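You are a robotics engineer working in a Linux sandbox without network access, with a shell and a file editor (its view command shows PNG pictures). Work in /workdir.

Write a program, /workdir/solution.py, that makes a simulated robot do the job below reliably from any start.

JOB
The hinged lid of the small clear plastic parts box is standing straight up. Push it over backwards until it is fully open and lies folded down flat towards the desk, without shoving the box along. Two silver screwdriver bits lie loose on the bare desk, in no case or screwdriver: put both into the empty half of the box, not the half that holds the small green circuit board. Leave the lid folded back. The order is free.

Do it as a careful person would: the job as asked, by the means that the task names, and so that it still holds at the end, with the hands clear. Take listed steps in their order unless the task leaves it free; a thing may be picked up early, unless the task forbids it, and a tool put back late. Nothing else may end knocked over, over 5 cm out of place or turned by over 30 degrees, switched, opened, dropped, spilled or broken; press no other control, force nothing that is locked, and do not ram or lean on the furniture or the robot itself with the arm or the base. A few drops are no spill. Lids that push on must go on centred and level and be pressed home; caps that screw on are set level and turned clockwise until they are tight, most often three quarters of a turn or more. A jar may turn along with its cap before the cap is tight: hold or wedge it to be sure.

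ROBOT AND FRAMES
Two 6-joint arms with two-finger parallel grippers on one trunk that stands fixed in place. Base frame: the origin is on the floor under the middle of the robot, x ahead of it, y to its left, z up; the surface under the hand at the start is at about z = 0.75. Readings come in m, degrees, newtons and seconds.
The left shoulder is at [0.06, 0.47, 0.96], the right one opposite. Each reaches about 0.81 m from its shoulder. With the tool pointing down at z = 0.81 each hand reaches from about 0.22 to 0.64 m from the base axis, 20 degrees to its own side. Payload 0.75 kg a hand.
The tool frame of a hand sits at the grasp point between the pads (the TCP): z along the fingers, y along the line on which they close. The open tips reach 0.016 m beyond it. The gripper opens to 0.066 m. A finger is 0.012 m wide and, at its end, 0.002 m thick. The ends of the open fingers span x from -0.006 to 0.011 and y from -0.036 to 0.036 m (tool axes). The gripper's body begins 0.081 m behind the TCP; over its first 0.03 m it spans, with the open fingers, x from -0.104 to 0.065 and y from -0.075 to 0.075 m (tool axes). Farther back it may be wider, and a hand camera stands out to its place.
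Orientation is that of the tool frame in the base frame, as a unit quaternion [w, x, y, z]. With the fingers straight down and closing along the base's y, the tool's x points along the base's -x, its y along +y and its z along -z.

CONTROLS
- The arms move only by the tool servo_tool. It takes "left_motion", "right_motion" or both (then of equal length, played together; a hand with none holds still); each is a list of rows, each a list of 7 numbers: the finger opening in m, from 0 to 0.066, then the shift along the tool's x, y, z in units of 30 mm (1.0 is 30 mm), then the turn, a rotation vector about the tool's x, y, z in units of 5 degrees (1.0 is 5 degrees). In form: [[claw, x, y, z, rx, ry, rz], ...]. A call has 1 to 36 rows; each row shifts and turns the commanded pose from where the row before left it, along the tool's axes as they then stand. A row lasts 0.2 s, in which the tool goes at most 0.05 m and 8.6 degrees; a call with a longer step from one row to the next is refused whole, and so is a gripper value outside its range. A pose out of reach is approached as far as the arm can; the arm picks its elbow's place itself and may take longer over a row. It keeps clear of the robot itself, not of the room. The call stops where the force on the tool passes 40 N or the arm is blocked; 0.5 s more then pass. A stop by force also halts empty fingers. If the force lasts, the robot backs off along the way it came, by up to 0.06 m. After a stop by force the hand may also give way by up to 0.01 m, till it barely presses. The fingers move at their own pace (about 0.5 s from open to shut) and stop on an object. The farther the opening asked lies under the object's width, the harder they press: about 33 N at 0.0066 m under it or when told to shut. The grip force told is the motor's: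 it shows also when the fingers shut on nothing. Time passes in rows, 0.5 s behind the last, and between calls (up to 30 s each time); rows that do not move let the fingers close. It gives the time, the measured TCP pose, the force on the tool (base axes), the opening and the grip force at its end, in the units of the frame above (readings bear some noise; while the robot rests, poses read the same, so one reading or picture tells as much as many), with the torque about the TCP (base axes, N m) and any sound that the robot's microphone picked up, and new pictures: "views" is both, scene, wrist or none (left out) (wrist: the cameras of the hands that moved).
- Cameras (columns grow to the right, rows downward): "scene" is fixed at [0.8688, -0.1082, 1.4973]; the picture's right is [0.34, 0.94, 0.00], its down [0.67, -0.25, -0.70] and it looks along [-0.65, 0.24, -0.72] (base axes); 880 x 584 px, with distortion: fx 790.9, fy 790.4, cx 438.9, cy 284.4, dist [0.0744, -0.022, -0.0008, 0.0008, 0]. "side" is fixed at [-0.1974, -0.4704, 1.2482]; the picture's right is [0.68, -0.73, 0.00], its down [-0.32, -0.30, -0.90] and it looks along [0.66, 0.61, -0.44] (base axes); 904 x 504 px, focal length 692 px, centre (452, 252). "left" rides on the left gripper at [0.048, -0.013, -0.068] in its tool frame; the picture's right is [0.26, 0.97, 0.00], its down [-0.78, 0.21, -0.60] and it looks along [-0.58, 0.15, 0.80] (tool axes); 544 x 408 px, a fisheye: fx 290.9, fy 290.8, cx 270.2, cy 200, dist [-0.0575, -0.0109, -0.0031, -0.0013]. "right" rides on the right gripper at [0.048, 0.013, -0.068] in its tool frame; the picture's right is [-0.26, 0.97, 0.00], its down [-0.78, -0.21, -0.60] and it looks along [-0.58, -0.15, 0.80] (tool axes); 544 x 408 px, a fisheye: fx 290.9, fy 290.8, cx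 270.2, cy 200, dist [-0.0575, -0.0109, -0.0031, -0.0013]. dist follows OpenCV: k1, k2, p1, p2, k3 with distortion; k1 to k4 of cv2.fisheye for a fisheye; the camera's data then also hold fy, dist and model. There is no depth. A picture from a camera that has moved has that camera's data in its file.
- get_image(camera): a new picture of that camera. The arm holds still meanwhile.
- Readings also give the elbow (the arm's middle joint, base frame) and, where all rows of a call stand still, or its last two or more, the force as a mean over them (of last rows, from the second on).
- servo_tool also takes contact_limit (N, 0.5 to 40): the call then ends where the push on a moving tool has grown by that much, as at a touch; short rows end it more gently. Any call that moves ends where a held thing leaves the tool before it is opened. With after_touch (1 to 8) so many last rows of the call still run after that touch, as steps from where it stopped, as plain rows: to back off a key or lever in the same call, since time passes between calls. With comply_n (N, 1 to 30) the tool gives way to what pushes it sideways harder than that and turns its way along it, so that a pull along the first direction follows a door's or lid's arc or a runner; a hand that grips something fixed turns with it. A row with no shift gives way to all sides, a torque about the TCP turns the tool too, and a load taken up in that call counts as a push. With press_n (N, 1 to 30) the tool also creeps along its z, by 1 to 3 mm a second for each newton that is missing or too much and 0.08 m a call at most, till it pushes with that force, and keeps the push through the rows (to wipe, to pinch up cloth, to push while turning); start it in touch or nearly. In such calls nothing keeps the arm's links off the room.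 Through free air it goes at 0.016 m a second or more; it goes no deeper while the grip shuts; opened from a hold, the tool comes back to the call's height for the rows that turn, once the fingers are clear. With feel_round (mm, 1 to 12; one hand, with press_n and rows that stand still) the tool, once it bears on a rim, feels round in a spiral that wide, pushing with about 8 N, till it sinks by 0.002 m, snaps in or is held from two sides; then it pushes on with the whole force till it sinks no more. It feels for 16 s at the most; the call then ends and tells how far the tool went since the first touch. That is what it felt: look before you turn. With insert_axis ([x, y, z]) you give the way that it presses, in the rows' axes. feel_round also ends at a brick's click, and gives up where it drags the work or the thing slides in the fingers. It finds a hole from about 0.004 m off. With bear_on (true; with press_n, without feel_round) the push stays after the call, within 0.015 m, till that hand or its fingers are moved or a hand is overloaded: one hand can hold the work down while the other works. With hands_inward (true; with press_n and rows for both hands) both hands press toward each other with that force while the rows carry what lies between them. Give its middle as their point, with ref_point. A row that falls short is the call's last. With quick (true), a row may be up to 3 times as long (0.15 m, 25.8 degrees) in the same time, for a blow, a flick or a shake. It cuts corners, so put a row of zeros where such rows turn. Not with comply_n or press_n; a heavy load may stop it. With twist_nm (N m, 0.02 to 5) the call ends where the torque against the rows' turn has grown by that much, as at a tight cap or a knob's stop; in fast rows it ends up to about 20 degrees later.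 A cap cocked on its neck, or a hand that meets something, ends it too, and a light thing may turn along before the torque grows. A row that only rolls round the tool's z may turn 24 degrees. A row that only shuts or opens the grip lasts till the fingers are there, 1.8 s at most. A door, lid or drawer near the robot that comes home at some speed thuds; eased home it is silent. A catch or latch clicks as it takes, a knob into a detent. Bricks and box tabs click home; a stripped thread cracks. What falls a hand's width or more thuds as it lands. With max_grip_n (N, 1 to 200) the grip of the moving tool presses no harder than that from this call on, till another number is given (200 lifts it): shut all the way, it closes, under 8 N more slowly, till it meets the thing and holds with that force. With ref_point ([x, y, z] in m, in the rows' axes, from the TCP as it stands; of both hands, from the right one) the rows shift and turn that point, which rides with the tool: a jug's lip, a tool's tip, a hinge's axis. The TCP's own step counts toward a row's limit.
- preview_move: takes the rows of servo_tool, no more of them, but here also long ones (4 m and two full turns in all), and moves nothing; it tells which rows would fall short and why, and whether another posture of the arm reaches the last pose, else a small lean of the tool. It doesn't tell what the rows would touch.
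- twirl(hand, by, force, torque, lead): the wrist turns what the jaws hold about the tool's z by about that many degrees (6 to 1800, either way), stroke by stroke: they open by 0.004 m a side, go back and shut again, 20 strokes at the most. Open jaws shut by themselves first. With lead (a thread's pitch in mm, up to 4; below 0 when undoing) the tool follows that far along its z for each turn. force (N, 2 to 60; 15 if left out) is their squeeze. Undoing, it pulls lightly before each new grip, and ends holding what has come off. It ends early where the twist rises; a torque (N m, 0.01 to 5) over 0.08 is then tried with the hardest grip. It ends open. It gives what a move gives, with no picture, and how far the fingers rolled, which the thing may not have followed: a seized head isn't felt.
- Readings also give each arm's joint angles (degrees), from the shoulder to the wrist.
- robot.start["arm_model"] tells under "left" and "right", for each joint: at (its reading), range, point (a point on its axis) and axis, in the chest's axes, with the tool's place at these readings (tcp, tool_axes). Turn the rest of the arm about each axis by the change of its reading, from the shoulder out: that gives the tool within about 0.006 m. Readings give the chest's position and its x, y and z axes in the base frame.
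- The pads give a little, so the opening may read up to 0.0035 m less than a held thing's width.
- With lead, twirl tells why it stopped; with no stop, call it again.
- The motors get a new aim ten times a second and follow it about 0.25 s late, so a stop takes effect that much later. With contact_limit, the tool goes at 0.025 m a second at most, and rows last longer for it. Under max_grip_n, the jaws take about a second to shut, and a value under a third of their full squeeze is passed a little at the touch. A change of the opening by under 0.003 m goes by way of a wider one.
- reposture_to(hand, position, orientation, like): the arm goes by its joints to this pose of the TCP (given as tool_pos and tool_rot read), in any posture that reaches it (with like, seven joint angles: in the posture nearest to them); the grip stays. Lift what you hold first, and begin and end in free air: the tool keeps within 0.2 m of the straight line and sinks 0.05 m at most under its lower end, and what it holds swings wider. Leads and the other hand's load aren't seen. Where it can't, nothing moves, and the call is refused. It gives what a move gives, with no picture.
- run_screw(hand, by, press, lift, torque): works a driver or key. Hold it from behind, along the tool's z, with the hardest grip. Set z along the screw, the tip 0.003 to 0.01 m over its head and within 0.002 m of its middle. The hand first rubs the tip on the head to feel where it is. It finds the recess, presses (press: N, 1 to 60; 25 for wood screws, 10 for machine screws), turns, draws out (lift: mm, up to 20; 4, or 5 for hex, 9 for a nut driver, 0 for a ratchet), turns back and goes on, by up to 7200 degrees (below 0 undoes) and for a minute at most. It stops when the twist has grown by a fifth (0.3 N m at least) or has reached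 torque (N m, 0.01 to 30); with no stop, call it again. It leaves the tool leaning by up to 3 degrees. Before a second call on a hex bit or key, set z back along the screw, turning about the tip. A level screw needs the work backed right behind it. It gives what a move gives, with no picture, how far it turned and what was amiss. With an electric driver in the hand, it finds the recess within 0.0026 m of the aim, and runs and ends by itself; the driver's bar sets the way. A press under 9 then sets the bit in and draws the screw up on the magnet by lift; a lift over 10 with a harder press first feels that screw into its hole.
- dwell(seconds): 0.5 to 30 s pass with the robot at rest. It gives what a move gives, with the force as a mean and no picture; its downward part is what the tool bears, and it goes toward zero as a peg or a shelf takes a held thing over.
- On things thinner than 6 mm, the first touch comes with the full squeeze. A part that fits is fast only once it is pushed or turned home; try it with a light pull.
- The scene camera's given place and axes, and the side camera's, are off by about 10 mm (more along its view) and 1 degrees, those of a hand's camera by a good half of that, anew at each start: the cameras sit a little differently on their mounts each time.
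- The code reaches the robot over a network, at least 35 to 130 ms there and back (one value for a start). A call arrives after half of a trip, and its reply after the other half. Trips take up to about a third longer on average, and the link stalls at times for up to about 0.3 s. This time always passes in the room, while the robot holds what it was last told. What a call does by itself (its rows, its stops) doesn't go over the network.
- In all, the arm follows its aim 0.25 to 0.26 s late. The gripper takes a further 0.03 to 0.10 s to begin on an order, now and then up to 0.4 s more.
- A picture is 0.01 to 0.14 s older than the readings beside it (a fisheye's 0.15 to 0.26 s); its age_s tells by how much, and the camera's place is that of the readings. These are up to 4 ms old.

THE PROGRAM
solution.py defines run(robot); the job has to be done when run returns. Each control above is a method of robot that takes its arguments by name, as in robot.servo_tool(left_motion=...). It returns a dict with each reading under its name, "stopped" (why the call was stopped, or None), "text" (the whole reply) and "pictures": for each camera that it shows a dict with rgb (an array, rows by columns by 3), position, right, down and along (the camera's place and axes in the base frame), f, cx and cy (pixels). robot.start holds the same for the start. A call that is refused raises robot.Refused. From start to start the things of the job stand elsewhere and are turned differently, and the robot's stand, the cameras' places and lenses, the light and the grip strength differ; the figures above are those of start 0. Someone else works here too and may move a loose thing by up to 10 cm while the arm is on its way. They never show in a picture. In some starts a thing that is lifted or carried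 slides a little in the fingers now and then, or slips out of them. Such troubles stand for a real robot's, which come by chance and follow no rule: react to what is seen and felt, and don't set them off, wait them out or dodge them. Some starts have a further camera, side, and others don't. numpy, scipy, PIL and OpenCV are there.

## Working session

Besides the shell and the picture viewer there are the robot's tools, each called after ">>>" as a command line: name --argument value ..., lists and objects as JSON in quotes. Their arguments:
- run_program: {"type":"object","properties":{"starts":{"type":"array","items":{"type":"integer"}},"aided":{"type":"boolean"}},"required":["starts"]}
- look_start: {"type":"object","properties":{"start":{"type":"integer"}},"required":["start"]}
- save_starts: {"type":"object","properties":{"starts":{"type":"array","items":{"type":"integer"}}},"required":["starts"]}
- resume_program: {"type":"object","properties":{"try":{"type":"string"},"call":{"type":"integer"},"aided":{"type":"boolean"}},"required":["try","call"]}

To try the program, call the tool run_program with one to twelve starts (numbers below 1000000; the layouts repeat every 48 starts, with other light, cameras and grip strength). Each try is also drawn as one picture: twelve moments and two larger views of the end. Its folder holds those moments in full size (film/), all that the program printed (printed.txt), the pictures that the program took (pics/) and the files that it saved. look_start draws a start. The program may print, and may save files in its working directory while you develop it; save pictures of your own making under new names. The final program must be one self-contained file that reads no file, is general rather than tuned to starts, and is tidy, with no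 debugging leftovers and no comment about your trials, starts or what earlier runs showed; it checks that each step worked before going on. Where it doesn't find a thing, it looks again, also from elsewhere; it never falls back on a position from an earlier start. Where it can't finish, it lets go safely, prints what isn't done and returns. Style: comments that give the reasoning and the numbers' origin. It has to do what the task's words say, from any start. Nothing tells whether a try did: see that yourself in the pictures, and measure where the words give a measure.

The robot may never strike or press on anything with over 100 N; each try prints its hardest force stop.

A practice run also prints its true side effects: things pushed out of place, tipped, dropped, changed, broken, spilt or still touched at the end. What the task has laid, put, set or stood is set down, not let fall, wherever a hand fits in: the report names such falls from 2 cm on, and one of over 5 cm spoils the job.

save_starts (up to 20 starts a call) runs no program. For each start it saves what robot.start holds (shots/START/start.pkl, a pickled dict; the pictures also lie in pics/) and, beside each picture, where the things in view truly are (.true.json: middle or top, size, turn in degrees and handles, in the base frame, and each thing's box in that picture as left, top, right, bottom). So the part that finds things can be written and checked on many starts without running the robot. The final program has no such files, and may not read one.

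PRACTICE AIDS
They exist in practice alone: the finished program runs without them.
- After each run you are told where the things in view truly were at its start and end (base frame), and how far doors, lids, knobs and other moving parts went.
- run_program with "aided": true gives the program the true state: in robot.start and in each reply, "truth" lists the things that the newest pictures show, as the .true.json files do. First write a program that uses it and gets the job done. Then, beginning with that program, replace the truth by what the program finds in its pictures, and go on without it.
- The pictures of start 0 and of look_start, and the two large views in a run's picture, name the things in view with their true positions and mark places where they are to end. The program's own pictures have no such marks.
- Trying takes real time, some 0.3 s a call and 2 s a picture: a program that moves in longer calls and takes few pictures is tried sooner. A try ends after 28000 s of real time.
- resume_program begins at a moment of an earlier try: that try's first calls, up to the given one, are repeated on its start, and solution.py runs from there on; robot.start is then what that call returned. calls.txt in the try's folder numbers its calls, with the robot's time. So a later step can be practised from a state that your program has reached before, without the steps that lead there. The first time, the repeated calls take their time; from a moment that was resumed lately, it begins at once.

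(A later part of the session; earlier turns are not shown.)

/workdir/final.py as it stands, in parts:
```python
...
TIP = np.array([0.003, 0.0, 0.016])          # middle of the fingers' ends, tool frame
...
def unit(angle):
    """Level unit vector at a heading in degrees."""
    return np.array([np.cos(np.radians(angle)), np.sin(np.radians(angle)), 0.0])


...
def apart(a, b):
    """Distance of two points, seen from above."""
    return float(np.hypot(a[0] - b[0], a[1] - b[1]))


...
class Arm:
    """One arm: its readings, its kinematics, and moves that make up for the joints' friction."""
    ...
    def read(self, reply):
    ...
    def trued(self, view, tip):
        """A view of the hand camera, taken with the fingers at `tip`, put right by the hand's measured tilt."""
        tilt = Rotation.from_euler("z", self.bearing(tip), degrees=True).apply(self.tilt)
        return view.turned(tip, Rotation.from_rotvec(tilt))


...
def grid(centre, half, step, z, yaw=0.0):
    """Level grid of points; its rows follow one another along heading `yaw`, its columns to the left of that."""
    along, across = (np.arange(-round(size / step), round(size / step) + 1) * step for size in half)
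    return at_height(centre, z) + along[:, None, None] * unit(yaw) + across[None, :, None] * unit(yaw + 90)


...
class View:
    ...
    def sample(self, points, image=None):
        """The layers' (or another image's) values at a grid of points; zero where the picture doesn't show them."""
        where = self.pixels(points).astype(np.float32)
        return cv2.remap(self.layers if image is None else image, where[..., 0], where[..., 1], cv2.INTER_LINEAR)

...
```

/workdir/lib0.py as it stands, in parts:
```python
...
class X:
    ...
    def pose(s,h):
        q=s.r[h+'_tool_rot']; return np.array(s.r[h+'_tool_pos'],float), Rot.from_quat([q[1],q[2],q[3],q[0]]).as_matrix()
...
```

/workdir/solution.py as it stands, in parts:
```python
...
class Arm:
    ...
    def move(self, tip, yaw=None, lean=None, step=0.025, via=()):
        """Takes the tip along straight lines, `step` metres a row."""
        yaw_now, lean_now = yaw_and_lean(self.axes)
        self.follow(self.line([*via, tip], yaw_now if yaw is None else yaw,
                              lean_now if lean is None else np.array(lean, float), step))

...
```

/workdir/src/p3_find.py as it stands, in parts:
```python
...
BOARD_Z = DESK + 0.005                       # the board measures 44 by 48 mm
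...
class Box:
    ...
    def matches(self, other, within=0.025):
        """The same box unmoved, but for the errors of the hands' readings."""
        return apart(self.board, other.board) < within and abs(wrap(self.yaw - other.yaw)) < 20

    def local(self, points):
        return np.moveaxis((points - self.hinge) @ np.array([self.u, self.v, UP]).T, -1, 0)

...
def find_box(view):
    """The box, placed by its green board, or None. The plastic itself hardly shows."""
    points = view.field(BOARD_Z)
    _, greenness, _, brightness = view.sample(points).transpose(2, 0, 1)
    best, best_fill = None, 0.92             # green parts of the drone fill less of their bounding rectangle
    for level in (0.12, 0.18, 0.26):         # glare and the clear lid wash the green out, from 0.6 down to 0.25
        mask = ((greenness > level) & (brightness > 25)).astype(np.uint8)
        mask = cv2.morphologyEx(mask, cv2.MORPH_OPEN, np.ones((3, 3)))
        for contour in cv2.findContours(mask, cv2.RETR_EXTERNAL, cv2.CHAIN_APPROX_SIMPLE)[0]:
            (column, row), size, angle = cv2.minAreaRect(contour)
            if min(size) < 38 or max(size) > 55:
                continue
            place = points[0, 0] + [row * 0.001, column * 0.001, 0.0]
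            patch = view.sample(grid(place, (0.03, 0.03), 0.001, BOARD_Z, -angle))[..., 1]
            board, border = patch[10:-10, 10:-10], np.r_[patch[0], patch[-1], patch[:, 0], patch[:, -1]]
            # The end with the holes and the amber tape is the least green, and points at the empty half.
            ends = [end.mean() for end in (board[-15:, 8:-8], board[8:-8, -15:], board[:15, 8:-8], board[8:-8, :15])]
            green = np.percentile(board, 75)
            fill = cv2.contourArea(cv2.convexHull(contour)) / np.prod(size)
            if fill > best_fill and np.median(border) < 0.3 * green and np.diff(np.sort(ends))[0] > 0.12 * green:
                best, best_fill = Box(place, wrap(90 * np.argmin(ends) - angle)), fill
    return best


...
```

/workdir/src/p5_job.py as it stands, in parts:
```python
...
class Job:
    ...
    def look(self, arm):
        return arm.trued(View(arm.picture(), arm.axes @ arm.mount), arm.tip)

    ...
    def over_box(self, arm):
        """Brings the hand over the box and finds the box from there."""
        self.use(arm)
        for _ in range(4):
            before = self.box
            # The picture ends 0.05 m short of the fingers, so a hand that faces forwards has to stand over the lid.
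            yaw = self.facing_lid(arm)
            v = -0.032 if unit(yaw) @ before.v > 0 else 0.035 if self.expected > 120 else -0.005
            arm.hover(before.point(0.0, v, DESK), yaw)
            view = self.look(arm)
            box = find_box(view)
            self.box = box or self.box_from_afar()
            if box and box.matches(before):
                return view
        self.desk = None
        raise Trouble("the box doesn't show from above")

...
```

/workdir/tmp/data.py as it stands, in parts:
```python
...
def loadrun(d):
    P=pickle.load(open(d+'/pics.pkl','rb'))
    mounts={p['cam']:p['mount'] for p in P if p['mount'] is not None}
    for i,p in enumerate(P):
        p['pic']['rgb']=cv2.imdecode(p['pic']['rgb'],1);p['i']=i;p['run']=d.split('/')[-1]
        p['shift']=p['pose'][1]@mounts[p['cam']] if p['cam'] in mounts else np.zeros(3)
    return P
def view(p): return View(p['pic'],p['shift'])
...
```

```bash
cd /workdir && cat src/p4_plan.py
```

```text
from p3_find import *
from scipy.ndimage import binary_opening, distance_transform_edt, gaussian_filter1d, map_coordinates
from scipy.sparse import coo_matrix
from scipy.sparse.csgraph import dijkstra
# ---8<---

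TALL = DESK + 0.1                            # things other than bare wood are taken to be this high
CARRY = DESK + 0.042                         # over the box's walls, yet a bit that slips has not far to fall
FARTHEST = 0.69                              # from the shoulder, with the fingers leaning by 33 degrees

Pose = namedtuple("Pose", "tip yaw lean cost")
Shot = namedtuple("Shot", "arm view tip axes")


def hand_points(opening):
    """Points on the underside of the hand, from the middle of the fingertips (tool frame, from its outline)."""
    points = []
    for back in (0.0, 0.01, 0.02, 0.032, 0.045, 0.056, 0.068, 0.082):        # the fingers widen over 68 mm
        share = min(back / 0.068, 1.0)
        for x in np.linspace(-0.005 - 0.026 * share, 0.005 + 0.02 * share, 3):
            points += [[x, side * (opening / 2 + 0.002 + 0.025 * share), -back] for side in (-1, 1)]
    for xs, ys, back in ((np.linspace(-0.035, 0.03, 5), np.linspace(-0.075, 0.075, 9), 0.097),      # rail
                         (np.linspace(0.04, 0.065, 3), np.linspace(-0.025, 0.025, 3), 0.084),       # hand camera
                         (np.linspace(-0.107, -0.05, 4), np.linspace(-0.025, 0.025, 3), 0.111)):    # housing opposite
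        points += [[x, y, -back] for x in xs for y in ys]
    return np.array(points)


class Desk:
    """Where the desk is bare, as the distance of each spot from the nearest thing other than the box.

    `gaps` counts only things wide enough to be tall, as far as no picture shows wood in their place.
    `room` counts every lead and pin too, as the nearest picture shows them, and the desk's front edge.
    """

    STEP = 0.005

    def __init__(self, shots, box):
        self.shots, self.points = shots, grid(BENCH_MIDDLE, BENCH_HALF, self.STEP, DESK)
        boxed = box.outside(self.points) < 0.012
        bare, spotless, lit = boxed.copy(), np.ones_like(boxed), np.zeros_like(boxed)
        nearest = np.full(boxed.shape, np.inf)
        for arm, view, tip, axes in shots:
            view = arm.trued(view, tip)
            distance, layers = np.linalg.norm(self.points - view.place, axis=-1), view.sample(self.points)
            wood, near = layers[..., 2] > 0.5, distance < 0.38                       # beyond, a pixel is over 1.3 mm
            bare |= binary_opening(wood & near, np.ones((3, 3)))
            best = near & (distance < nearest) & view.shows(self.points, tip, axes)
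            spotless[best], lit[best], nearest[best] = wood[best], layers[best, 3] > 60, distance[best]
        # The floor is of wood too, but darker. The desk begins where 12 cm of it show side by side.
        widths = binary_opening(spotless & lit, np.ones((5, 5))).sum(axis=1) * self.STEP
        self.edge = self.points[np.argmax(widths >= 0.12), 0, 0]
        inland = self.points[..., 0] - self.edge
        things = binary_opening(~bare & (inland > 0.01), np.ones((3, 3)))
        self.gaps = (distance_transform_edt(~things) - distance_transform_edt(things)) * self.STEP
        self.room = np.minimum(distance_transform_edt(boxed | spotless & ~things) * self.STEP, inland - 0.005)

    def gap(self, points):
        cells = (points[..., :2] - self.points[0, 0, :2]) / self.STEP
        return map_coordinates(self.gaps, np.moveaxis(cells, -1, 0), order=1, mode="nearest")

    def risk(self, points):
        """Cost of having the hand's points low over or beside things of unknown height."""
        beside, above = 0.03 - self.gap(points), TALL + 0.018 - points[..., 2]
        depths = np.clip(np.minimum(beside, above), 0.0, 0.04) / 0.01
        return depths.max() ** 2 + 0.25 * np.sum(depths ** 2)

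    def way(self, arm, start, end, box, lid):
        """A way to carry a bit, and whether it may be taken low.

        It keeps over bare wood and off the lid and the board's half, so that a bit that slips can be picked up again.
        """
        points = self.points[::2, ::2]
        from_lid = box.from_lid(points + (CARRY + 0.02 - DESK) * UP, lid) + 0.05 * (lid >= FOLDED)
        gaps = np.minimum(self.gaps[::2, ::2], from_lid)
        shunned = np.minimum(box.outside(points, u_range=(-BOX_HALF, 0.0)),
                             box.outside(points, v_range=(0.0, LID_LENGTH * (lid >= FOLDED))))
        beyond = np.linalg.norm((points - arm.shoulder)[..., :2], axis=-1) > FARTHEST
        cost = (1 + (np.clip(0.06 - np.minimum(gaps, points[..., 0] - self.edge), 0, 0.06) / 0.012) ** 2
                + (np.clip(0.03 - shunned, 0, 0.03) / 0.008) ** 2 + 500 * beyond).ravel()
        flat = points.reshape(-1, 3)
        index = np.arange(len(flat)).reshape(points.shape[:2])
        pairs = np.hstack([[a.ravel(), b.ravel()] for a, b in (
            (index[1:], index[:-1]), (index[:, 1:], index[:, :-1]),
            (index[1:, 1:], index[:-1, :-1]), (index[1:, :-1], index[:-1, 1:]))])
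        weights = cost[pairs].sum(axis=0) * np.linalg.norm(flat[pairs[0]] - flat[pairs[1]], axis=1)
        first, last = (np.linalg.norm((flat - point)[:, :2], axis=1).argmin() for point in (start, end))
        _, towards = dijkstra(coo_matrix((weights, pairs), shape=(len(flat),) * 2), directed=False, indices=last,
                              return_predecessors=True)
        cells = [first]
        while cells[-1] != last:
            cells.append(towards[cells[-1]])
        way = gaussian_filter1d(flat[cells], 1.5, axis=0, mode="nearest")[2:-2:2]
        return list(way) + [end], gaps.ravel()[cells].min() > 0.008


def best_pose(arm, options, opening, desk, clearance, caution=1.0):
    """The cheapest of the options that the arm reaches and that keeps clear of the box, or None.

    clearance(points) is the distance from the box's parts. The hand is truly up to 6 degrees from where it is
    read, so what is needed grows with the distance from the fingertips: 3 mm there, 12 mm at the rail.
    """
    outline, rated = hand_points(opening), []
    needed = 0.003 + 0.075 * np.linalg.norm(outline, axis=1)
    for option in options:
        axes = attitude(option.yaw, option.lean)
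        if arm.stretch(option.tip, axes) > REACH or abs(wrap(option.yaw - arm.bearing(option.tip))) > 160:
            continue
        points = option.tip + outline @ axes.T
        spare = (clearance(points) / needed).min()
        if spare > 1.0:
            cost = option.cost + caution * desk.risk(points) + 4 * max(2.5 - spare, 0.0) ** 2
            rated.append(option._replace(cost=cost))
    for option in sorted(rated, key=lambda option: option.cost):
        if arm.joints_allow(option.tip, option.lean):
            return option
    return None


def leans(yaw, pitches, rolls):
    """(lean, pitch, roll) for the fingers tilted along the hand's heading and across it."""
    return [((pitch * unit(yaw) + roll * unit(yaw + 90))[:2], pitch, roll) for pitch in pitches for roll in rolls]


def plan_grasp(arm, bit, desk, box, lid, failed=()):
    """A tilt along the bit is harmless; a tilt across it lifts one finger.

    The pads turn a bit that lies up to 30 degrees askew; at 45 they may as well push it out from between them.
    Leaning out of the arm's plane, the hand is up to 1 mm a degree from where it is read.
    `failed` holds the headings with which this bit has been missed, maybe because the hand stood on something.
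    """
    options, sideways = [], unit(arm.bearing(bit.place) + 90)[:2]
    for skew in range(-45, 46, 15):
        for yaw in (bit.axis + skew, bit.axis + skew + 180):
            cost = (skew / 30) ** 2 + (skew / 26) ** 4 + 5 * sum(abs(wrap(yaw - other)) < 10 for other in failed)
            options += [Pose(at_height(bit.place, DESK), yaw, lean,
                             cost + (pitch / 12) ** 2 + (roll / 4) ** 2 + (lean @ sideways / 10) ** 2)
                        for lean, pitch, roll in leans(yaw, range(-35, 36, 5), range(-12, 13, 4))]
    return best_pose(arm, options, 0.024, desk, lambda points: box.clearance(points, lid), 1.0 + len(failed))


def plan_place(arm, desk, box, taken):
    """In the empty half, beside what lies there. Facing across the hinge keeps the board in the hand's view.

    The hand's error changes as it rolls, so it rather keeps the heading from which it has seen the box.
    """
    options, facing = [], yaw_and_lean(arm.axes)[0]
    for u in (0.02, 0.025, 0.038, 0.043):    # off the middle, so that the fingers fit in beside the first bit
        crowding = sum((max(0.014 - abs(other - u), 0.0) / 0.004) ** 2 for other in taken)
        for v in (-0.044, -0.038, -0.032):
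            tip = box.point(u, v, FLOOR_Z + 0.004)
            for yaw in (box.yaw + 90, box.yaw - 90):
                cost = crowding + abs(wrap(yaw - facing)) / 180 + u / 0.03       # filled from the divider outwards
                options += [Pose(tip, yaw, lean, cost + (pitch / 14) ** 2 + (roll / 14) ** 2)
                            for lean, pitch, roll in leans(yaw, range(-32, 33, 4), range(-32, 33, 4))
                            if np.hypot(pitch, roll) < 35]
    return best_pose(arm, options, 0.011, desk, lambda points: box.clearance(points, LID_FLAT))


def plan_stopover(giver, taker, desk, box, lid):
    """A roomy spot out of the lid's way where one arm can lay the bit down and the other, or the same, take it up.

    The map is up to 2 cm off, and the bit has to show with bare wood all round it; hence 6 cm of room are asked for.
    """
    points = desk.points.reshape(-1, 3)
    room = np.minimum(desk.room.ravel() - 0.005, box.outside(points, v_range=(-BOX_DEPTH, LID_LENGTH)))
    for bump in giver.bumps + taker.bumps:
        room = np.minimum(room, np.linalg.norm((points - bump)[:, :2], axis=1) - 0.02)
    giving, taking = (np.linalg.norm((points - arm.shoulder)[:, :2], axis=1) for arm in (giver, taker))
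    detour = np.linalg.norm(points - box.hinge, axis=1)
    cost = ((np.clip(0.06 - room, 0, None) / 0.008) ** 2 + (np.clip(giving - 0.62, 0, None) / 0.04) ** 2
            + (np.clip(taking - 0.58, 0, None) / 0.04) ** 2 + (detour / 0.12) ** 2)
    cost[(room < 0.015) | (giving > FARTHEST + 0.02) | (taking > FARTHEST - 0.02) | (detour > 0.27)] = np.inf
    rated = []
    for _ in range(8):
        spot, spot_cost = points[cost.argmin()], cost.min()
        if spot_cost == np.inf:
            break
        cost[np.linalg.norm(points - spot, axis=1) < 0.025] = np.inf
        # Laid pointing at the taker's shoulder, the bit suits a hand that leans outward to reach it.
        options = [Pose(spot + 0.003 * UP, yaw, lean, (pitch / 14) ** 2 + (roll / 14) ** 2)
                   for yaw in (taker.bearing(spot), taker.bearing(spot) + 180)
                   for lean, pitch, roll in leans(yaw, range(-40, 41, 4), range(-40, 41, 4))
                   if np.hypot(pitch, roll) < 43]
        laying = best_pose(giver, options, 0.011, desk, lambda points: box.clearance(points, lid), 0.25)
        taking = laying and plan_grasp(taker, Bit(spot, laying.yaw, 1.0), desk, box, LID_FLAT)
        if taking:                           # laying a bit down is far less delicate than taking it up
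            rated.append(laying._replace(cost=spot_cost + 0.3 * laying.cost + taking.cost))
    return min(rated, key=lambda pose: pose.cost, default=None)
```

```bash
cd /workdir && cat src/p1_motion.py; sed -n '220,400p' src/p3_find.py; sed -n '120,200p' src/p2_view.py
```

```text
import cv2
import numpy as np
from scipy.optimize import least_squares
from scipy.spatial.transform import Rotation

DESK = 0.75                                  # height of the desk top, from the task
UP = np.array([0.0, 0.0, 1.0])
FINGERS_DOWN = np.diag([-1.0, 1.0, -1.0])    # tool axes with the fingers straight down
TIP = np.array([0.003, 0.0, 0.016])          # middle of the fingers' ends, tool frame
WRIST = np.array([0.0, 0.0, -0.2])           # wrist centre, tool frame (arm model)
REACH = 0.575                                # of 0.606; with a straighter elbow its friction reads as 40 N at the hand
OPEN = 0.066
PINCH = 0.0025                               # 7 N on a 4 mm bit (5 N a mm); a full squeeze shoots it out of the tips
TRAVEL = 0.885                               # tip height that clears the upright lid (0.85) and the clutter


class Trouble(Exception):
    """A step did not work out; the caller backs off, looks again and retries."""


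def unit(angle):
    """Level unit vector at a heading in degrees."""
    return np.array([np.cos(np.radians(angle)), np.sin(np.radians(angle)), 0.0])


def heading(vector):
    return np.degrees(np.arctan2(vector[1], vector[0]))


def wrap(angle):
    return (angle + 180.0) % 360.0 - 180.0


def at_height(point, z):
    return np.array([point[0], point[1], z])


def apart(a, b):
    """Distance of two points, seen from above."""
    return float(np.hypot(a[0] - b[0], a[1] - b[1]))


def attitude(yaw, lean=(0.0, 0.0)):
    """Tool axes: the hand camera faces heading `yaw`, the fingers lean by the level vector `lean` (degrees)."""
    tilt = Rotation.from_rotvec([lean[1], -lean[0], 0.0], degrees=True)
    return (tilt * Rotation.from_euler("z", yaw, degrees=True)).as_matrix() @ FINGERS_DOWN


def yaw_and_lean(axes):
    """The inverse of attitude()."""
    level = axes[:2, 2]
    size = np.linalg.norm(level)
    lean = level / max(size, 1e-9) * np.degrees(np.arctan2(size, -axes[2, 2]))
    upright = attitude(0.0, lean) @ FINGERS_DOWN
    return heading(-(upright.T @ axes)[:, 0]), lean


class Arm:
    """One arm: its readings, its kinematics, and moves that make up for the joints' friction."""

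    JOINTS = [0, 1, 3, 4, 5, 6]              # the third of the seven readings is a fixed dummy

    def __init__(self, robot, side):
        self.robot, self.side = robot, side
        model = robot.start["arm_model"][side]
        chest = np.array(robot.start["chest position"])
        self.zero = np.array(model["at"])[self.JOINTS]
        self.limits = np.array(model["range"])[self.JOINTS]
        self.pivots = np.array(model["point"])[self.JOINTS] + chest
        spins = np.array(model["axis"])[self.JOINTS]
        self.spins = spins / np.linalg.norm(spins, axis=1, keepdims=True)
        self.zero_tcp = np.array(model["tcp"]) + chest
        self.zero_axes = Rotation.from_matrix(np.array(model["tool_axes"]).T).as_matrix()
        self.shoulder = self.pivots[1]
        self.slack = np.zeros(6)             # command minus reading, per joint, in degrees
        self.opening = OPEN
        self.mount = None                    # the hand camera's offset from its given place, once measured
        self.tilt = np.zeros(3)              # the hand's true attitude against the read one, seen along the arm
        self.bumps = []                      # where the fingertips were when a move was stopped by force
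        self.joints = self.zero
        self.read(robot.start)

    def read(self, reply):
        w, x, y, z = reply[self.side + "_tool_rot"]
        self.axes = Rotation.from_quat([x, y, z, w]).as_matrix()
        self.tcp = np.array(reply[self.side + "_tool_pos"])
        self.tip = self.tcp + self.axes @ TIP
        self.joints = self.inverse(self.tip, self.axes, np.array(reply[self.side + "_joint angles"])[self.JOINTS])
        self.squeeze = reply[self.side + "_grasp_force"]
        self.force = np.array(reply[self.side + "_force"])

    def forward(self, joints):
        """TCP, tool axes and Jacobian at these joint angles."""
        turn, shift, lines = np.eye(3), np.zeros(3), []
        for pivot, spin, angle in zip(self.pivots, self.spins, np.radians(joints - self.zero)):
            lines.append((turn @ pivot + shift, turn @ spin))
            step = cv2.Rodrigues(spin * angle)[0]
            turn, shift = turn @ step, turn @ (pivot - step @ pivot) + shift
        tcp = turn @ self.zero_tcp + shift
        points, spins = np.array(lines).transpose(1, 0, 2)
        return tcp, turn @ self.zero_axes, np.hstack([np.cross(spins, tcp - points), spins]).T

    def inverse(self, tip, axes, joints):
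        """Joint angles for a pose, by Newton steps from a posture close by."""
        for _ in range(12):
            tcp, now, jacobian = self.forward(joints)
            miss = np.r_[tip - axes @ TIP - tcp, cv2.Rodrigues(axes @ now.T)[0].ravel()]
            if np.abs(miss).max() < 2e-5:
                break
            joints = joints + np.clip(np.degrees(np.linalg.lstsq(jacobian, miss, rcond=1e-3)[0]), -15, 15)
        return joints

    def bearing(self, point):
        return heading(point - self.shoulder)

    def stretch(self, tip, axes):
        return np.linalg.norm(tip + axes @ (WRIST - TIP) - self.shoulder)

    def lean_to_reach(self, tip, lean=(0.0, 0.0)):
        """Adds as much outward lean as it takes to bring the wrist within reach."""
        outward, lean = unit(self.bearing(tip))[:2], np.array(lean, float)
        while self.stretch(tip, attitude(0.0, lean)) > REACH and np.linalg.norm(lean) < 70:
            lean += 0.25 * outward
        return lean

    def joints_allow(self, tip, lean):
        """Whether the joints before the roll stay 4 degrees inside their ranges at this pose."""
        joints = self.inverse(tip, attitude(self.bearing(tip), lean), np.r_[self.joints[:5], 0.0])[:5]
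        return bool(np.all((joints > self.limits[:5, 0] + 4) & (joints < self.limits[:5, 1] - 4)))

    def dead_band(self, joints):
        """How far each joint trails its command while it turns down / up (degrees, measured in free air).

        The shoulder's friction grows with its load, so with the hand's distance: over 2 cm at the fingers.
        """
        distance = apart(self.forward(joints)[0], self.shoulder)
        return (np.array([-0.2, -3.4 * distance, -0.1, 0.0, -0.45, -0.2]),
                np.array([0.15, 0.35, 0.65, 0.0, 0.0, 0.25]))

    def line(self, tips, yaw, lean, step):
        """Poses along straight lines through the points; the roll goes the way round that its joint allows."""
        yaw0, lean0 = yaw_and_lean(self.axes)
        corners = np.vstack([self.tip, tips])
        lengths = np.r_[0.0, np.cumsum(np.linalg.norm(np.diff(corners, axis=0), axis=1) + 1e-9)]
        bearing0, bearing1 = self.bearing(corners[0]), self.bearing(corners[-1])
        roll0, roll1 = wrap(yaw0 - bearing0), wrap(yaw - bearing1)
        turn = max(abs(roll1 - roll0 + bearing1 - bearing0), np.linalg.norm(lean - lean0))
        count = int(max(1, np.ceil(lengths[-1] / step), np.ceil(turn / 6.0)))
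        poses = []
        for share in np.arange(1, count + 1) / count:
            point = np.array([np.interp(share * lengths[-1], lengths, axis) for axis in corners.T])
            poses.append((point, attitude(self.bearing(point) + roll0 + share * (roll1 - roll0),
                                          self.lean_to_reach(point, lean0 + share * (lean - lean0)))))
        return poses

    def follow(self, poses):
        """Takes the tip through the poses. A joint that turns round gets its dead band added at once."""
        joints, slack = self.joints, self.slack
        commands, sense, anchor = [joints + slack], np.zeros(6), joints
        for tip, axes in poses:
            target = self.inverse(tip, axes, joints)
            # A joint counts as under way once it is to go 0.15 degrees: about a millimetre at the fingers.
            moved = np.abs(target - anchor) > 0.15
            sense = np.where(moved, np.sign(target - anchor), sense)
            anchor = np.where(moved, target, anchor)
            low, high = self.dead_band(target)
            slack = np.where(sense > 0, high, np.where(sense < 0, low, slack))
            if len(commands) == 1:
                commands.append(joints + slack)
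            joints = target
            commands.append(joints + slack)
        before = self.joints
        self.play(self.rows(commands))
        # A joint that did turn is at the edge of its band; one that stuck has taken up part of it.
        low, high = self.dead_band(self.joints)
        turned = (np.abs(self.joints - before) > 0.3) & (sense != 0)
        self.slack = np.where(turned, slack, np.clip(commands[-1] - self.joints, low, high))

    def lower(self, z):
        """Goes on from a descent in steps of 2 mm: to the height z, or till the fingers bear on something.

        Friction alone makes the hand trail and shows as force, so a touch is when both grow (2 N a millimetre).
        """
        top, sliding, sunk = self.tip[2], max(self.force[2], 4.0), 0.0
        while self.tip[2] > z + 0.0005:
            depth = np.clip(self.tip[2] - z, 0.001, 0.002)
            command = self.joints + self.slack
            deeper = self.inverse(self.tip - depth * UP, self.axes, self.joints) + self.slack
            self.play(self.rows([command, deeper]))
            self.slack, sunk = deeper - self.joints, sunk + depth
            behind = sunk - (top - self.tip[2])
            if behind > 0.007 or behind > 0.0015 and self.force[2] > sliding + 3.0:
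                break

    def relax(self):
        """Puts each command in the middle of its dead band: the hand stays where it is, and presses on nothing."""
        middle = np.mean(self.dead_band(self.joints), axis=0)
        self.play(self.rows([self.joints + self.slack, self.joints + middle]))
        self.slack = middle

    def rows(self, commands):
        """servo_tool rows (units of 30 mm and 5 degrees) through these joint commands."""
        rows = []
        for start, end in zip(commands, commands[1:]):
            (tcp0, axes0, _), (tcp1, axes1, _) = self.forward(start), self.forward(end)
            turn = Rotation.from_matrix(axes0.T @ axes1).as_rotvec()
            parts = int(max(np.linalg.norm(tcp1 - tcp0) / 0.048, np.degrees(np.linalg.norm(turn)) / 8.4)) + 1
            for part in range(parts):
                axes = axes0 @ Rotation.from_rotvec(turn * part / parts).as_matrix()
                row = np.r_[self.opening, axes.T @ (tcp1 - tcp0) / 0.03 / parts, np.degrees(turn) / 5.0 / parts]
                rows.append(row.tolist())
        return rows

    def play(self, rows):
        rows = rows + [[self.opening, 0, 0, 0, 0, 0, 0]]     # the arm is 0.25 s late: let it settle
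        for first in range(0, len(rows), 36):
            held = self.holds()
            reply = self.robot.servo_tool(**{self.side + "_motion": rows[first:first + 36]})
            self.read(reply)
            if reply["stopped"]:
                self.slack = np.zeros(6)     # after a stop the command is put where the tool is
                if held == self.holds():     # else it stopped because the bit slipped out
                    self.bumps.append(self.tip)
                raise Trouble(f"the {self.side} arm stopped: {reply['stopped']}")

    def move(self, tip, yaw=None, lean=None, step=0.025, via=()):
        """Takes the tip along straight lines, `step` metres a row."""
        yaw_now, lean_now = yaw_and_lean(self.axes)
        self.follow(self.line([*via, tip], yaw_now if yaw is None else yaw,
                              lean_now if lean is None else np.array(lean, float), step))

    def rise(self, z=TRAVEL):
        if self.tip[2] < z - 0.012:
            self.move(at_height(self.tip, z), via=[self.tip + 0.01 * UP], step=0.012)

    def travel(self, tip, yaw, lean=(0.0, 0.0), opening=OPEN):
        """Up out of the clutter first; the fingers change their opening only on the way across."""
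        self.rise()
        self.opening = PINCH if self.holds() else opening
        self.move(tip, yaw, lean)

    def hover(self, point, yaw):
        """Points the fingers at a spot from above; the hand camera then has it in clear view, short of them."""
        outward, tip, lean = unit(self.bearing(point)), at_height(point, TRAVEL), 0.0
        while self.stretch(tip, attitude(0.0, lean * outward[:2])) > REACH and lean < 50:
            lean += 0.5
            tip = at_height(point - (TRAVEL - DESK) * np.tan(np.radians(lean)) * outward, TRAVEL)
        self.travel(tip, yaw, lean * outward[:2])

    def grip(self, opening):
        self.opening = opening
        self.play([[opening, 0, 0, 0, 0, 0, 0]])

    def lowest(self):
        """Height of the lowest corner of the tilted fingertips, which are 10 mm wide."""
        return self.tip[2] - 0.005 * abs(self.axes[2, 0]) - self.opening / 2 * abs(self.axes[2, 1])

    def holds(self):
        """The pinch leaves a gap, so empty fingers press with next to nothing."""
        return self.opening == PINCH and self.squeeze > 2.0

    def park(self):
        """High up on its own side, out of the other arm's way."""
        spot = np.array([0.33, np.sign(self.shoulder[1]) * 0.36, 0.98])
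        if np.linalg.norm(self.tip - spot) > 0.03:
            self.travel(spot, 0.0)

    def picture(self):
        return self.robot.get_image(camera=self.side)["pictures"][self.side]

    def trued(self, view, tip):
        """A view of the hand camera, taken with the fingers at `tip`, put right by the hand's measured tilt."""
        tilt = Rotation.from_euler("z", self.bearing(tip), degrees=True).apply(self.tilt)
        return view.turned(tip, Rotation.from_rotvec(tilt))
                 for (out, outward), (half, along) in (sides, sides[::-1]) for sense in (-1, 1)]
        return sum(view.sample(edge, lines).mean(axis=1).max() for view, lines in pictures for edge in edges)

    return max((Box(box.board, box.yaw + turn) for turn in np.arange(-6.0, 6.1, 0.5)), key=match)


def lid_angle(views, box, expected):
    """The angle at which the lid's three free edges best match thin pale lines in the pictures.

    The true angle scores about 0.1 and other lines up to 0.07; a close call goes to the angle that is expected.
    """
    angles, shares, matches = np.arange(46.0, 181.0), np.linspace(0.0, 1.0, 60)[None, :, None], []
    for view in views:
        lines = pale_lines(view)
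        for angle in angles:
            along = box.along_lid(angle)
            edges = [(LID_LENGTH + SLIDES) * along + (2 * shares - 1) * (BOX_HALF - 0.004) * box.u]
            edges += [(0.012 + shares * (LID_LENGTH - 0.016)) * along + side * (BOX_HALF + SLIDES) * box.u
                      for side in (-1, 1)]
            matches.append([view.sample(box.hinge + edge, lines).mean(axis=1).max() for edge in edges])
    # Each edge may be 3 mm and 2 degrees off by itself, as the box's place is not known any better.
    scores = maximum_filter1d(np.reshape(matches, (len(views), len(angles), 3)), 5, axis=1).sum(axis=(0, 2))
    best = np.argmax(scores + 0.015 * (np.abs(angles - expected) < 20))
    peak = np.maximum(scores - 0.8 * scores[best], 1e-9) * (np.abs(angles - angles[best]) < 20)
    return min(float(np.average(angles, weights=peak)), LID_FLAT)
        contrast[np.hypot(columns - corners[1, 0], rows - corners[1, 1]) > 55] = -1.0
        apexes.append(outline[1])
        found.append(np.unravel_index(contrast.argmax(), contrast.shape)[::-1])
    fit = least_squares(lambda shift: (view.pixels(apexes - axes @ shift) - found).ravel(), np.zeros(3), x_scale=1e-3)
    # The mount is off by 6 mm or so along each axis; four times that, or a poor fit, means the tips weren't seen.
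    return fit.x if np.abs(fit.x).max() < 0.025 and np.abs(fit.fun).max() < 4.0 else None
```

```bash
cd /workdir && cat src/dev.py; grep -E "set_down|<inside|box_from_close" runs/025_start289/dev.txt | cut -c1-220
```

```text
"""dev harness: logs calls, pictures (jpeg-free pickles) and truth"""
import sys,pickle,traceback,functools,time
import numpy as np
import p5_job as J
from p5_job import *
LOG=open('dev.txt','w');PICS=[];stack=[];state={'truth':{},'t':0}
def log(*a): print('%6.1f'%state['t'],' '*len(stack),*a,file=LOG,flush=True)
def fmt(x):
    if isinstance(x,Arm): return x.side
    if isinstance(x,Bit): return 'Bit(%s ax%.0f q%.2f)'%(fmt(x.place[:2]),x.axis,x.quality)
    if isinstance(x,Pose): return 'Pose(%s yaw%.0f lean%s c%.1f)'%(fmt(x.tip),wrap(x.yaw),np.round(x.lean),x.cost)
    if isinstance(x,Box): return 'Box(%s %.0f)'%(fmt(x.hinge[:2]),x.yaw)
    if isinstance(x,np.ndarray): return '['+' '.join('%.4f'%v for v in x.ravel()[:4])+']'
    if isinstance(x,(list,tuple)): return '['+', '.join(fmt(v) for v in x[:8])+']'
    if isinstance(x,(float,np.floating)): return '%.3f'%x
    if isinstance(x,(View,Desk,Job)) or callable(x): return ''
    return str(x)
def trace(owner,name,args=True):
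    f=getattr(owner,name)
    @functools.wraps(f)
    def g(*a,**k):
        if args: log('>',name,' '.join(fmt(x) for x in a))
        stack.append(name)
        try: r=f(*a,**k)
        except Exception as e:
            stack.pop()
            if not hasattr(e,'told'): e.told=1;log('!',name,repr(e)[:200])
            raise
        stack.pop()
        if name=='survey': log('<survey',fmt(a[0].box),fmt(a[0].leads),[fmt(x.mount) for x in a[0].arms])
        elif name=='inspect': log('<inspect',fmt(a[0].box),'lid',a[0].lid,'tilt',np.degrees(a[1].tilt[:2]).round(1))
        elif name=='look_inside': log('<inside',fmt(a[0].inside))
        elif r is not None or not args: log('<',name,fmt(r))
        return r
    setattr(owner,name,g)
trace(Arm,'lower')
_way=Desk.way
def way(*a):
    r=_way(*a);log('way low',r[1],len(r[0]));return r
Desk.way=way
class Spy:
    def __init__(s,r): s.r=r;s.start=r.start;s.Refused=r.Refused;s.note(r.start);s.last={}
    def note(s,rep):
        for t in rep.get('truth') or []:
            state['truth'][t['name']+('*' if 'top' in t and 'box' in t['name'] else '')]=t
    def servo_tool(s,**k):
        rep=s.r.servo_tool(**k);state['t']=rep['time_s'];side='left' if 'left_motion' in k else 'right'
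        w,x,y,z=rep[side+'_tool_rot'];R=Rotation.from_quat([x,y,z,w]).as_matrix();tip=np.array(rep[side+'_tool_pos'])+R@TIP
        s.last[side]=(np.array(rep[side+'_tool_pos']),R)
        if stack and stack[-1]!='survey' or rep['stopped']: log('.',side[0],fmt(tip),'w%.4f g%.0f'%(rep[side+'_gripper_width'],rep[side+'_grasp_force']),rep[side+'_force'],rep['stopped'] or '',rep.get('sound') or '')
        return rep
    def get_image(s,camera):
        rep=s.r.get_image(camera=camera);s.note(rep)
        T={k:v for k,v in state['truth'].items() if '1.8' in k or 'box' in k or 'board' in k}
        arm={a.side:a for a in state['job'].arms}.get(camera)
        p=dict(rep['pictures'][camera]);p['rgb']=cv2.imencode('.png',p['rgb'])[1]
        PICS.append(dict(pic=p,cam=camera,stack=list(stack),T=T,t=state['t'],pose=s.last.get(camera),mount=arm and arm.mount,lid=state['job'].lid,box=state['job'].box and (state['job'].box.board,state['job'].box.yaw),tilt=arm and arm.tilt,opening=arm and arm.opening))
        if rep.get('truth') and stack and stack[-1]!='survey':
            g=lambda n,k:T.get(n,{}).get(k)
            log('pic',len(PICS)-1,'lid',g('clear parts box lid','now'),g('clear parts box lid','pivot'),g('clear parts box','yaw'),'f',g('1.8 mm flat bit','centre'),'c',g('1.8 mm cross bit','centre'))
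        elif stack and stack[-1]!='survey': log('pic',len(PICS)-1)
        return rep
    def __getattr__(s,n): return getattr(s.r,n)
for n,f in list(vars(Job).items()):
    if callable(f) and n not in ('__init__','use','box_arm','look','facing_lid','failed_yaws','arc','work','note','step','over_box','attempt','worth_trying','let_go','lid_down') and not n.startswith('_'): trace(Job,n)
for n in ('plan_grasp','plan_place','plan_stopover','best_pose','trace_bit'):
    if hasattr(J,n): trace(J,n,False)
def run(robot):
    spy=Spy(robot);job=Job(spy);state['job']=job
    try: job.work()
    except Exception: print(traceback.format_exc()[-200:]);log(traceback.format_exc())
    pickle.dump(PICS,open('pics.pkl','wb'))

# ---- injected faults (practice only), chosen by the start number in the folder's name
import os,re,json
_m=re.search(r'start(\d+)',os.getcwd());log('cwd',os.getcwd())
def faults(robot):
    try: table=json.load(open('/workdir/src/faults.json'))
    except Exception: return []
    key='%.4f'%robot.start['left_tool_pos'][0]+'%.4f'%robot.start['right_tool_pos'][1]
    log('key',key)
    return table.get(_m.group(1) if _m else '',table.get(key,[]))
_run=run
def run(robot):
    F=[dict(f) for f in faults(robot)];count={}
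    def due(kind):
        count[kind]=count.get(kind,0)+1
        return next((f for f in F if f['kind']==kind and f['n']==count[kind]),None)
    real=Spy.servo_tool;armed={}
    def servo(s,**k):
        side='left' if 'left_motion' in k else 'right';rows=k[side+'_motion']
        f=armed.get('slip')
        if f and stack and stack[-1]==f['in'] and len(rows)>5:
            armed.pop('slip');n=max(1,int(f['share']*(len(rows)-1)))
            real(s,**{side+'_motion':rows[:n]+[[PINCH,0,0,0,0,0,0]]})
            real(s,**{side+'_motion':[[0.012,0,0,0,0,0,0]]*2})
            rep=dict(real(s,**{side+'_motion':[[PINCH,0,0,0,0,0,0]]*2}));rep['stopped']='INJECTED slip';log('INJECT slip')
            return rep
        return real(s,**k)
    Spy.servo_tool=servo
    def wrapm(name,fn):
        old=getattr(Job,name)
        setattr(Job,name,lambda self,*a:old(self,*fn(self,*a)))
    def on_deliver(self,arm):
        f=due('slip')
        if f: armed['slip']=f
        f=due('box_deliver')
        if f: self.box=Box(self.box.board+[*f['by'],0],self.box.yaw+f.get('turn',0));log('INJECT box')
        return (arm,)
    def on_fetch(self,lead):
        f=due('lead')
        if f: lead=lead._replace(place=lead.place+[*f['by'],0]);log('INJECT lead')
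        return (lead,)
    def on_pick(self,arm,bit):
        f=due('pick')
        if f: bit=bit._replace(place=bit.place+[*f['by'],0]);log('INJECT pick')
        return arm,bit
    def on_lid(self):
        f=due('box_lid')
        if f: self.box=Box(self.box.board+[*f['by'],0],self.box.yaw+f.get('turn',0));log('INJECT box')
        return ()
    wrapm('deliver',on_deliver);wrapm('fetch',on_fetch);wrapm('pick',on_pick);wrapm('open_lid',on_lid)
    _run(robot)
 110.1    > set_down  right Pose([0.5150 -0.0950 0.7530] yaw39 lean[-7. 21.] c3.9)
 230.3    > box_from_close  right
 230.3    < box_from_close Box([0.3952 -0.1498] -177)
 230.3    > set_down  right Pose([0.3686 -0.1191 0.7560] yaw93 lean[4. 0.] c0.1)
 248.5    <inside [0.023]
 291.7    > box_from_close  left
 293.2    < box_from_close Box([0.3983 -0.1548] -176)
 293.2    > set_down  left Pose([0.3583 -0.1253 0.7560] yaw-86 lean[ -2. -32.] c10.0)
 307.8    <inside [0.036, 0.024]
```

```bash
cd /workdir/tmp && cat > e13.py <<'EOF'
from data import *
from p3_find import *
import re,glob
def size_of(view,box):
    pts=grid(box.board,(0.036,0.036),0.0005,BOARD_Z,box.yaw)
    g=view.sample(pts)[...,1];g=cv2.morphologyEx(g,cv2.MORPH_CLOSE,np.ones((21,21)))
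    out=[]
    for prof in (np.median(g[:,42:-42],axis=1),np.median(g[42:-42],axis=0)):
        d=np.gradient(cv2.GaussianBlur(prof[:,None],(1,0),0,sigmaY=1.5)[:,0])
        a=np.argmax(d[:45]);b=len(d)-45+np.argmin(d[-45:]);out.append(((b-a)*0.5,((a+b)/2-72)*0.5))
    return out
rows=[]
for d in sorted(glob.glob('/workdir/runs/0[12][0-9]_*')):
    if not glob.glob(d+'/pics.pkl') or int(d.split('/')[-1][:3])<17: continue
    L=open(d+'/dev.txt').read().split('\n');P=None;prev=[];last=None;pose=None
    for k,l in enumerate(L):
        m=re.search(r' pic (\d+)',l)
        if m: n=int(m.group(1))
        m=re.search(r'> set_down +(\w+) Pose\(\[(\S+) (\S+) (\S+)\] yaw(\S+) lean\[ *(\S+) +(\S+)\]',l)
        if m and abs(float(m.group(4))-0.756)<1e-4: pose=(np.array([float(m.group(2)),float(m.group(3)),0.756]),float(m.group(6)),float(m.group(7)),m.group(1),n)
        m=re.search(r'<inside \[(.*)\]',l)
        if m:
            cur=[float(x) for x in m.group(1).split(',') if x.strip()]
            if pose is not None and len(cur)==len(prev)+1 and len(cur)<=2:
                P=P or loadrun(d);p=P[pose[4]];v=view(p);tip=p['pose'][0]+p['pose'][1]@TIP
                a=Arm.__new__(Arm);a.tilt=p['tilt'];a.shoulder=np.array([0.06,0.47 if pose[3]=='left' else -0.47,0.96]);v=a.trued(v,tip)
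                b=find_box(v)
                if b is not None:
                    new=cur[0] if not prev else max(cur,key=lambda u:abs(u-prev[0]))
                    aim=b.local(pose[0])[0];(su,ou),(sv,ov)=size_of(v,b)
                    rows.append((d.split('/')[-1],len(prev),aim*1000,new*1000,su,sv,(b.board-v.place)@b.u*1000,(v.place[2]-BOARD_Z)*1000,np.hypot(pose[1],pose[2]),ou))
            prev=cur;pose=None
pickle.dump(rows,open('e13.pkl','wb'))
A=np.array([r[1:] for r in rows]);print(len(A))
k,aim,new,su,sv,off,h,lean,ou=A.T;err=new-aim
print('err mean %.1f sd %.1f min %.1f max %.1f'%(err.mean(),err.std(),err.min(),err.max()))
print('sizes',np.percentile(su,[0,10,50,90,100]),np.percentile(sv,[0,10,50,90,100]),'off',np.percentile(off,[0,50,100]))
s=(su+sv)/np.median(su+sv);pred=off*(1-1/s)
print('corr',np.corrcoef(pred,err)[0,1],np.polyfit(pred,err,1),'resid sd',(err-pred).std())
for kk in (0,1): print(kk,'aim',np.percentile(aim[k==kk],[0,25,50,75,100]).round(),'new',np.percentile(new[k==kk],[0,5,25,50,75,95,100]))
for i in np.argsort(-abs(err))[:10]: print(rows[i][0],A[i].round(1),round(pred[i],1))
EOF
time python e13.py
```

```text
Traceback (most recent call last):
  File "/workdir/tmp/e13.py", line 23, in <module>
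    cur=[float(x) for x in m.group(1).split(',') if x.strip()]
         ~~~~~^^^
ValueError: could not convert string to float: '[0.3294 0.0285 0.7540]'

real	0m0.352s
user	0m0.485s
sys	0m0.032s
```

```bash
cd /workdir/tmp && for r in 017 018 019 020 021 023; do grep -h "<inside" ../runs/${r}_*/dev.txt | head -2; done
```

```text
 219.1    <inside [[0.3294 0.0285 0.7540]]
 279.0    <inside [[0.3332 0.0261 0.7540], [0.3160 0.0170 0.7540]]
 134.8    <inside [[0.4080 -0.1184 0.7540]]
 205.0    <inside [[0.3898 -0.0939 0.7540], [0.4069 -0.1052 0.7540]]
 397.0    <inside [[0.3532 -0.1490 0.7540]]
 514.2    <inside [[0.3511 -0.1480 0.7540], [0.3382 -0.1506 0.7540]]
 140.3    <inside [[0.4653 -0.1062 0.7540]]
 299.8    <inside [[0.4557 -0.1093 0.7540], [0.4622 -0.1017 0.7540]]
 135.4    <inside [[0.4742 -0.0039 0.7540]]
 208.1    <inside [[0.4744 -0.0185 0.7540], [0.4761 -0.0021 0.7540]]
 189.9    <inside [0.050, 0.035]
 168.9    <inside [0.034]
```

```bash
cd /workdir/tmp && python - <<'EOF'
import re
s=open('e13.py').read()
a=s.index("        m=re.search(r'<inside");b=s.index("pickle.dump(rows")
s=s[:a]+'''        if '<inside' in l:
            if pose is not None:
                P=P or loadrun(d);p=P[pose[4]];v=view(p);tip=p['pose'][0]+p['pose'][1]@TIP
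                a=Arm.__new__(Arm);a.tilt=p['tilt'];a.shoulder=np.array([0.06,0.47 if pose[3]=='left' else -0.47,0.96]);v=a.trued(v,tip)
                b=find_box(v);T=P[n]['T'];new=None
                if 'clear parts box*' in T:
                    t=T['clear parts box*'];top=np.array(t['top'])
                    for name in ('1.8 mm flat bit','1.8 mm cross bit'):
                        if name in T and name not in prev and apart(T[name]['centre'],top)<0.045 and T[name]['centre'][2]<0.76 and new is None:
                            U=unit(t['yaw']);U=U*np.sign(U@b.u) if b else U
                            new=0.031+(np.array(T[name]['centre'])-top)@U;prev.append(name)
                if b is not None and new is not None:
                    aim=b.local(pose[0])[0];(su,ou),(sv,ov)=size_of(v,b)
                    rows.append((d.split('/')[-1],len(prev)-1,aim*1000,new*1000,su,sv,(b.board-v.place)@b.u*1000,(v.place[2]-BOARD_Z)*1000,np.hypot(pose[1],pose[2]),ou))
            pose=None
'''+s[b:]
s=s.replace('<17','<14')
open('e13.py','w').write(s)
EOF
time python e13.py
```

```text
125
err mean 1.5 sd 5.2 min -13.9 max 29.0
sizes [43.  45.7 47.5 49.5 53. ] [37.  41.  43.5 45.3 52. ] off [-110.27667073  -54.11883904  -14.59802154]
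corr 0.27637019523865053 [0.66439127 1.47668418] resid sd 5.080872254027239
0 aim [20. 26. 32. 38. 43.] new [18.11425343 21.58561394 28.85243629 33.07074922 37.95362226 43.30895034
 45.88388173]
1 aim [20. 26. 32. 38. 43.] new [13.22036209 17.09316837 25.99271871 34.61760979 40.29374729 47.87763558
 59.01807108]
014_start29 [  1.   30.   59.   48.   44.  -40.7 111.5   0.    0. ] -0.4
016_start100 [  1.   32.   59.   46.   42.  -48.4 124.1   7.8   0.5] 1.6
018_start145 [  1.   27.2  13.2  50.5  49.5 -85.3  87.4  24.3   0.8] -7.7
019_start81 [  1.   38.   49.1  47.   46.5 -18.7 106.   22.6   0. ] -0.5
023_start330 [  0.   43.   32.4  46.5  44.  -47.2 123.2  13.    0.2] 0.3
023_start322 [  0.   43.   34.3  46.5  40.  -17.9  97.2  28.3   0.2] 0.9
018_start148 [  0.   26.   34.3  45.5  41.  -38.4 123.7  16.6   0.2] 2.0
025_start154 [  1.   38.   46.1  48.   46.  -60.6 116.7  24.3   0. ] -1.9
020_start203 [  0.   38.   45.9  47.   43.5 -24.1 121.5  11.7   0.5] 0.1
016_start126 [  1.   26.   18.2  47.5  44.  -43.6 129.    0.    0.2] -0.2
real	0m22.326s
user	0m21.655s
sys	0m0.651s
```

```bash
cd /workdir && python - <<'EOF'
p='src/p3_find.py';s=open(p).read()
old="            if min(size) < 38 or max(size) > 55:\n"
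new="            if min(size) < 38 or max(size) > 61:     # from 0.1 m, a camera 2 cm too low adds a quarter\n"
assert old in s;open(p,'w').write(s.replace(old,new))
p='src/p5_job.py';s=open(p).read()
old='''        for _ in range(4):
            box = find_box(self.look(arm))
            if box and box.matches(self.box, 0.04):
                return box
            arm.move(arm.tip + arm.axes @ [0.008, 0.0, -0.015], step=0.012)      # moves glare and the picture's edge
'''
new='''        for shift in (0.008, -0.012, 0.024, 0.0):        # gets glare, the picture's edge or a finger off the board
            box = find_box(self.look(arm))
            if box and box.matches(self.box, 0.04):
                return box
            arm.move(arm.tip + arm.axes @ [shift, 0.0, -0.015], step=0.012)
'''
assert old in s;open(p,'w').write(s.replace(old,new))
EOF
python build.py && awk 'length>120' solution.py; python -m pyflakes solution.py 2>&1 | head; cp solution.py tmp/solution_v8.py; rm -rf tmp/src_v8; cp -r src tmp/src_v8; python -c "
import random
random.seed(5)
for batch in range(4):
    pass
L=list(range(48));random.shuffle(L)
first=[s%48 for s in [967,730,1107,1791,1469,1921,1473,1193,1820,694,1504,1287]]
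L=first+[l for l in L if l not in first]
S=[random.randrange(100,20000)*48+l for l in L]
for k in range(4): print(S[12*k:12*k+12],[s%48 for s in S[12*k:12*k+12]])
"
```

```text
python3.13: No module named pyflakes
[607543, 474730, 38691, 572895, 657389, 265825, 233985, 419753, 107276, 526774, 478768, 953415] [7, 10, 3, 15, 29, 1, 33, 41, 44, 22, 16, 39]
[926699, 10114, 942201, 536296, 108650, 492320, 563755, 486213, 760990, 501493, 295412, 761709] [11, 34, 9, 40, 26, 32, 43, 21, 46, 37, 20, 45]
[748070, 281850, 94441, 407740, 40769, 567331, 640670, 33220, 868370, 663579, 580764, 596741] [38, 42, 25, 28, 17, 19, 14, 4, 2, 27, 12, 5]
[914696, 19069, 717055, 78323, 289344, 313908, 192018, 391830, 731784, 546479, 810894, 562823] [8, 13, 31, 35, 0, 36, 18, 6, 24, 47, 30, 23]
```

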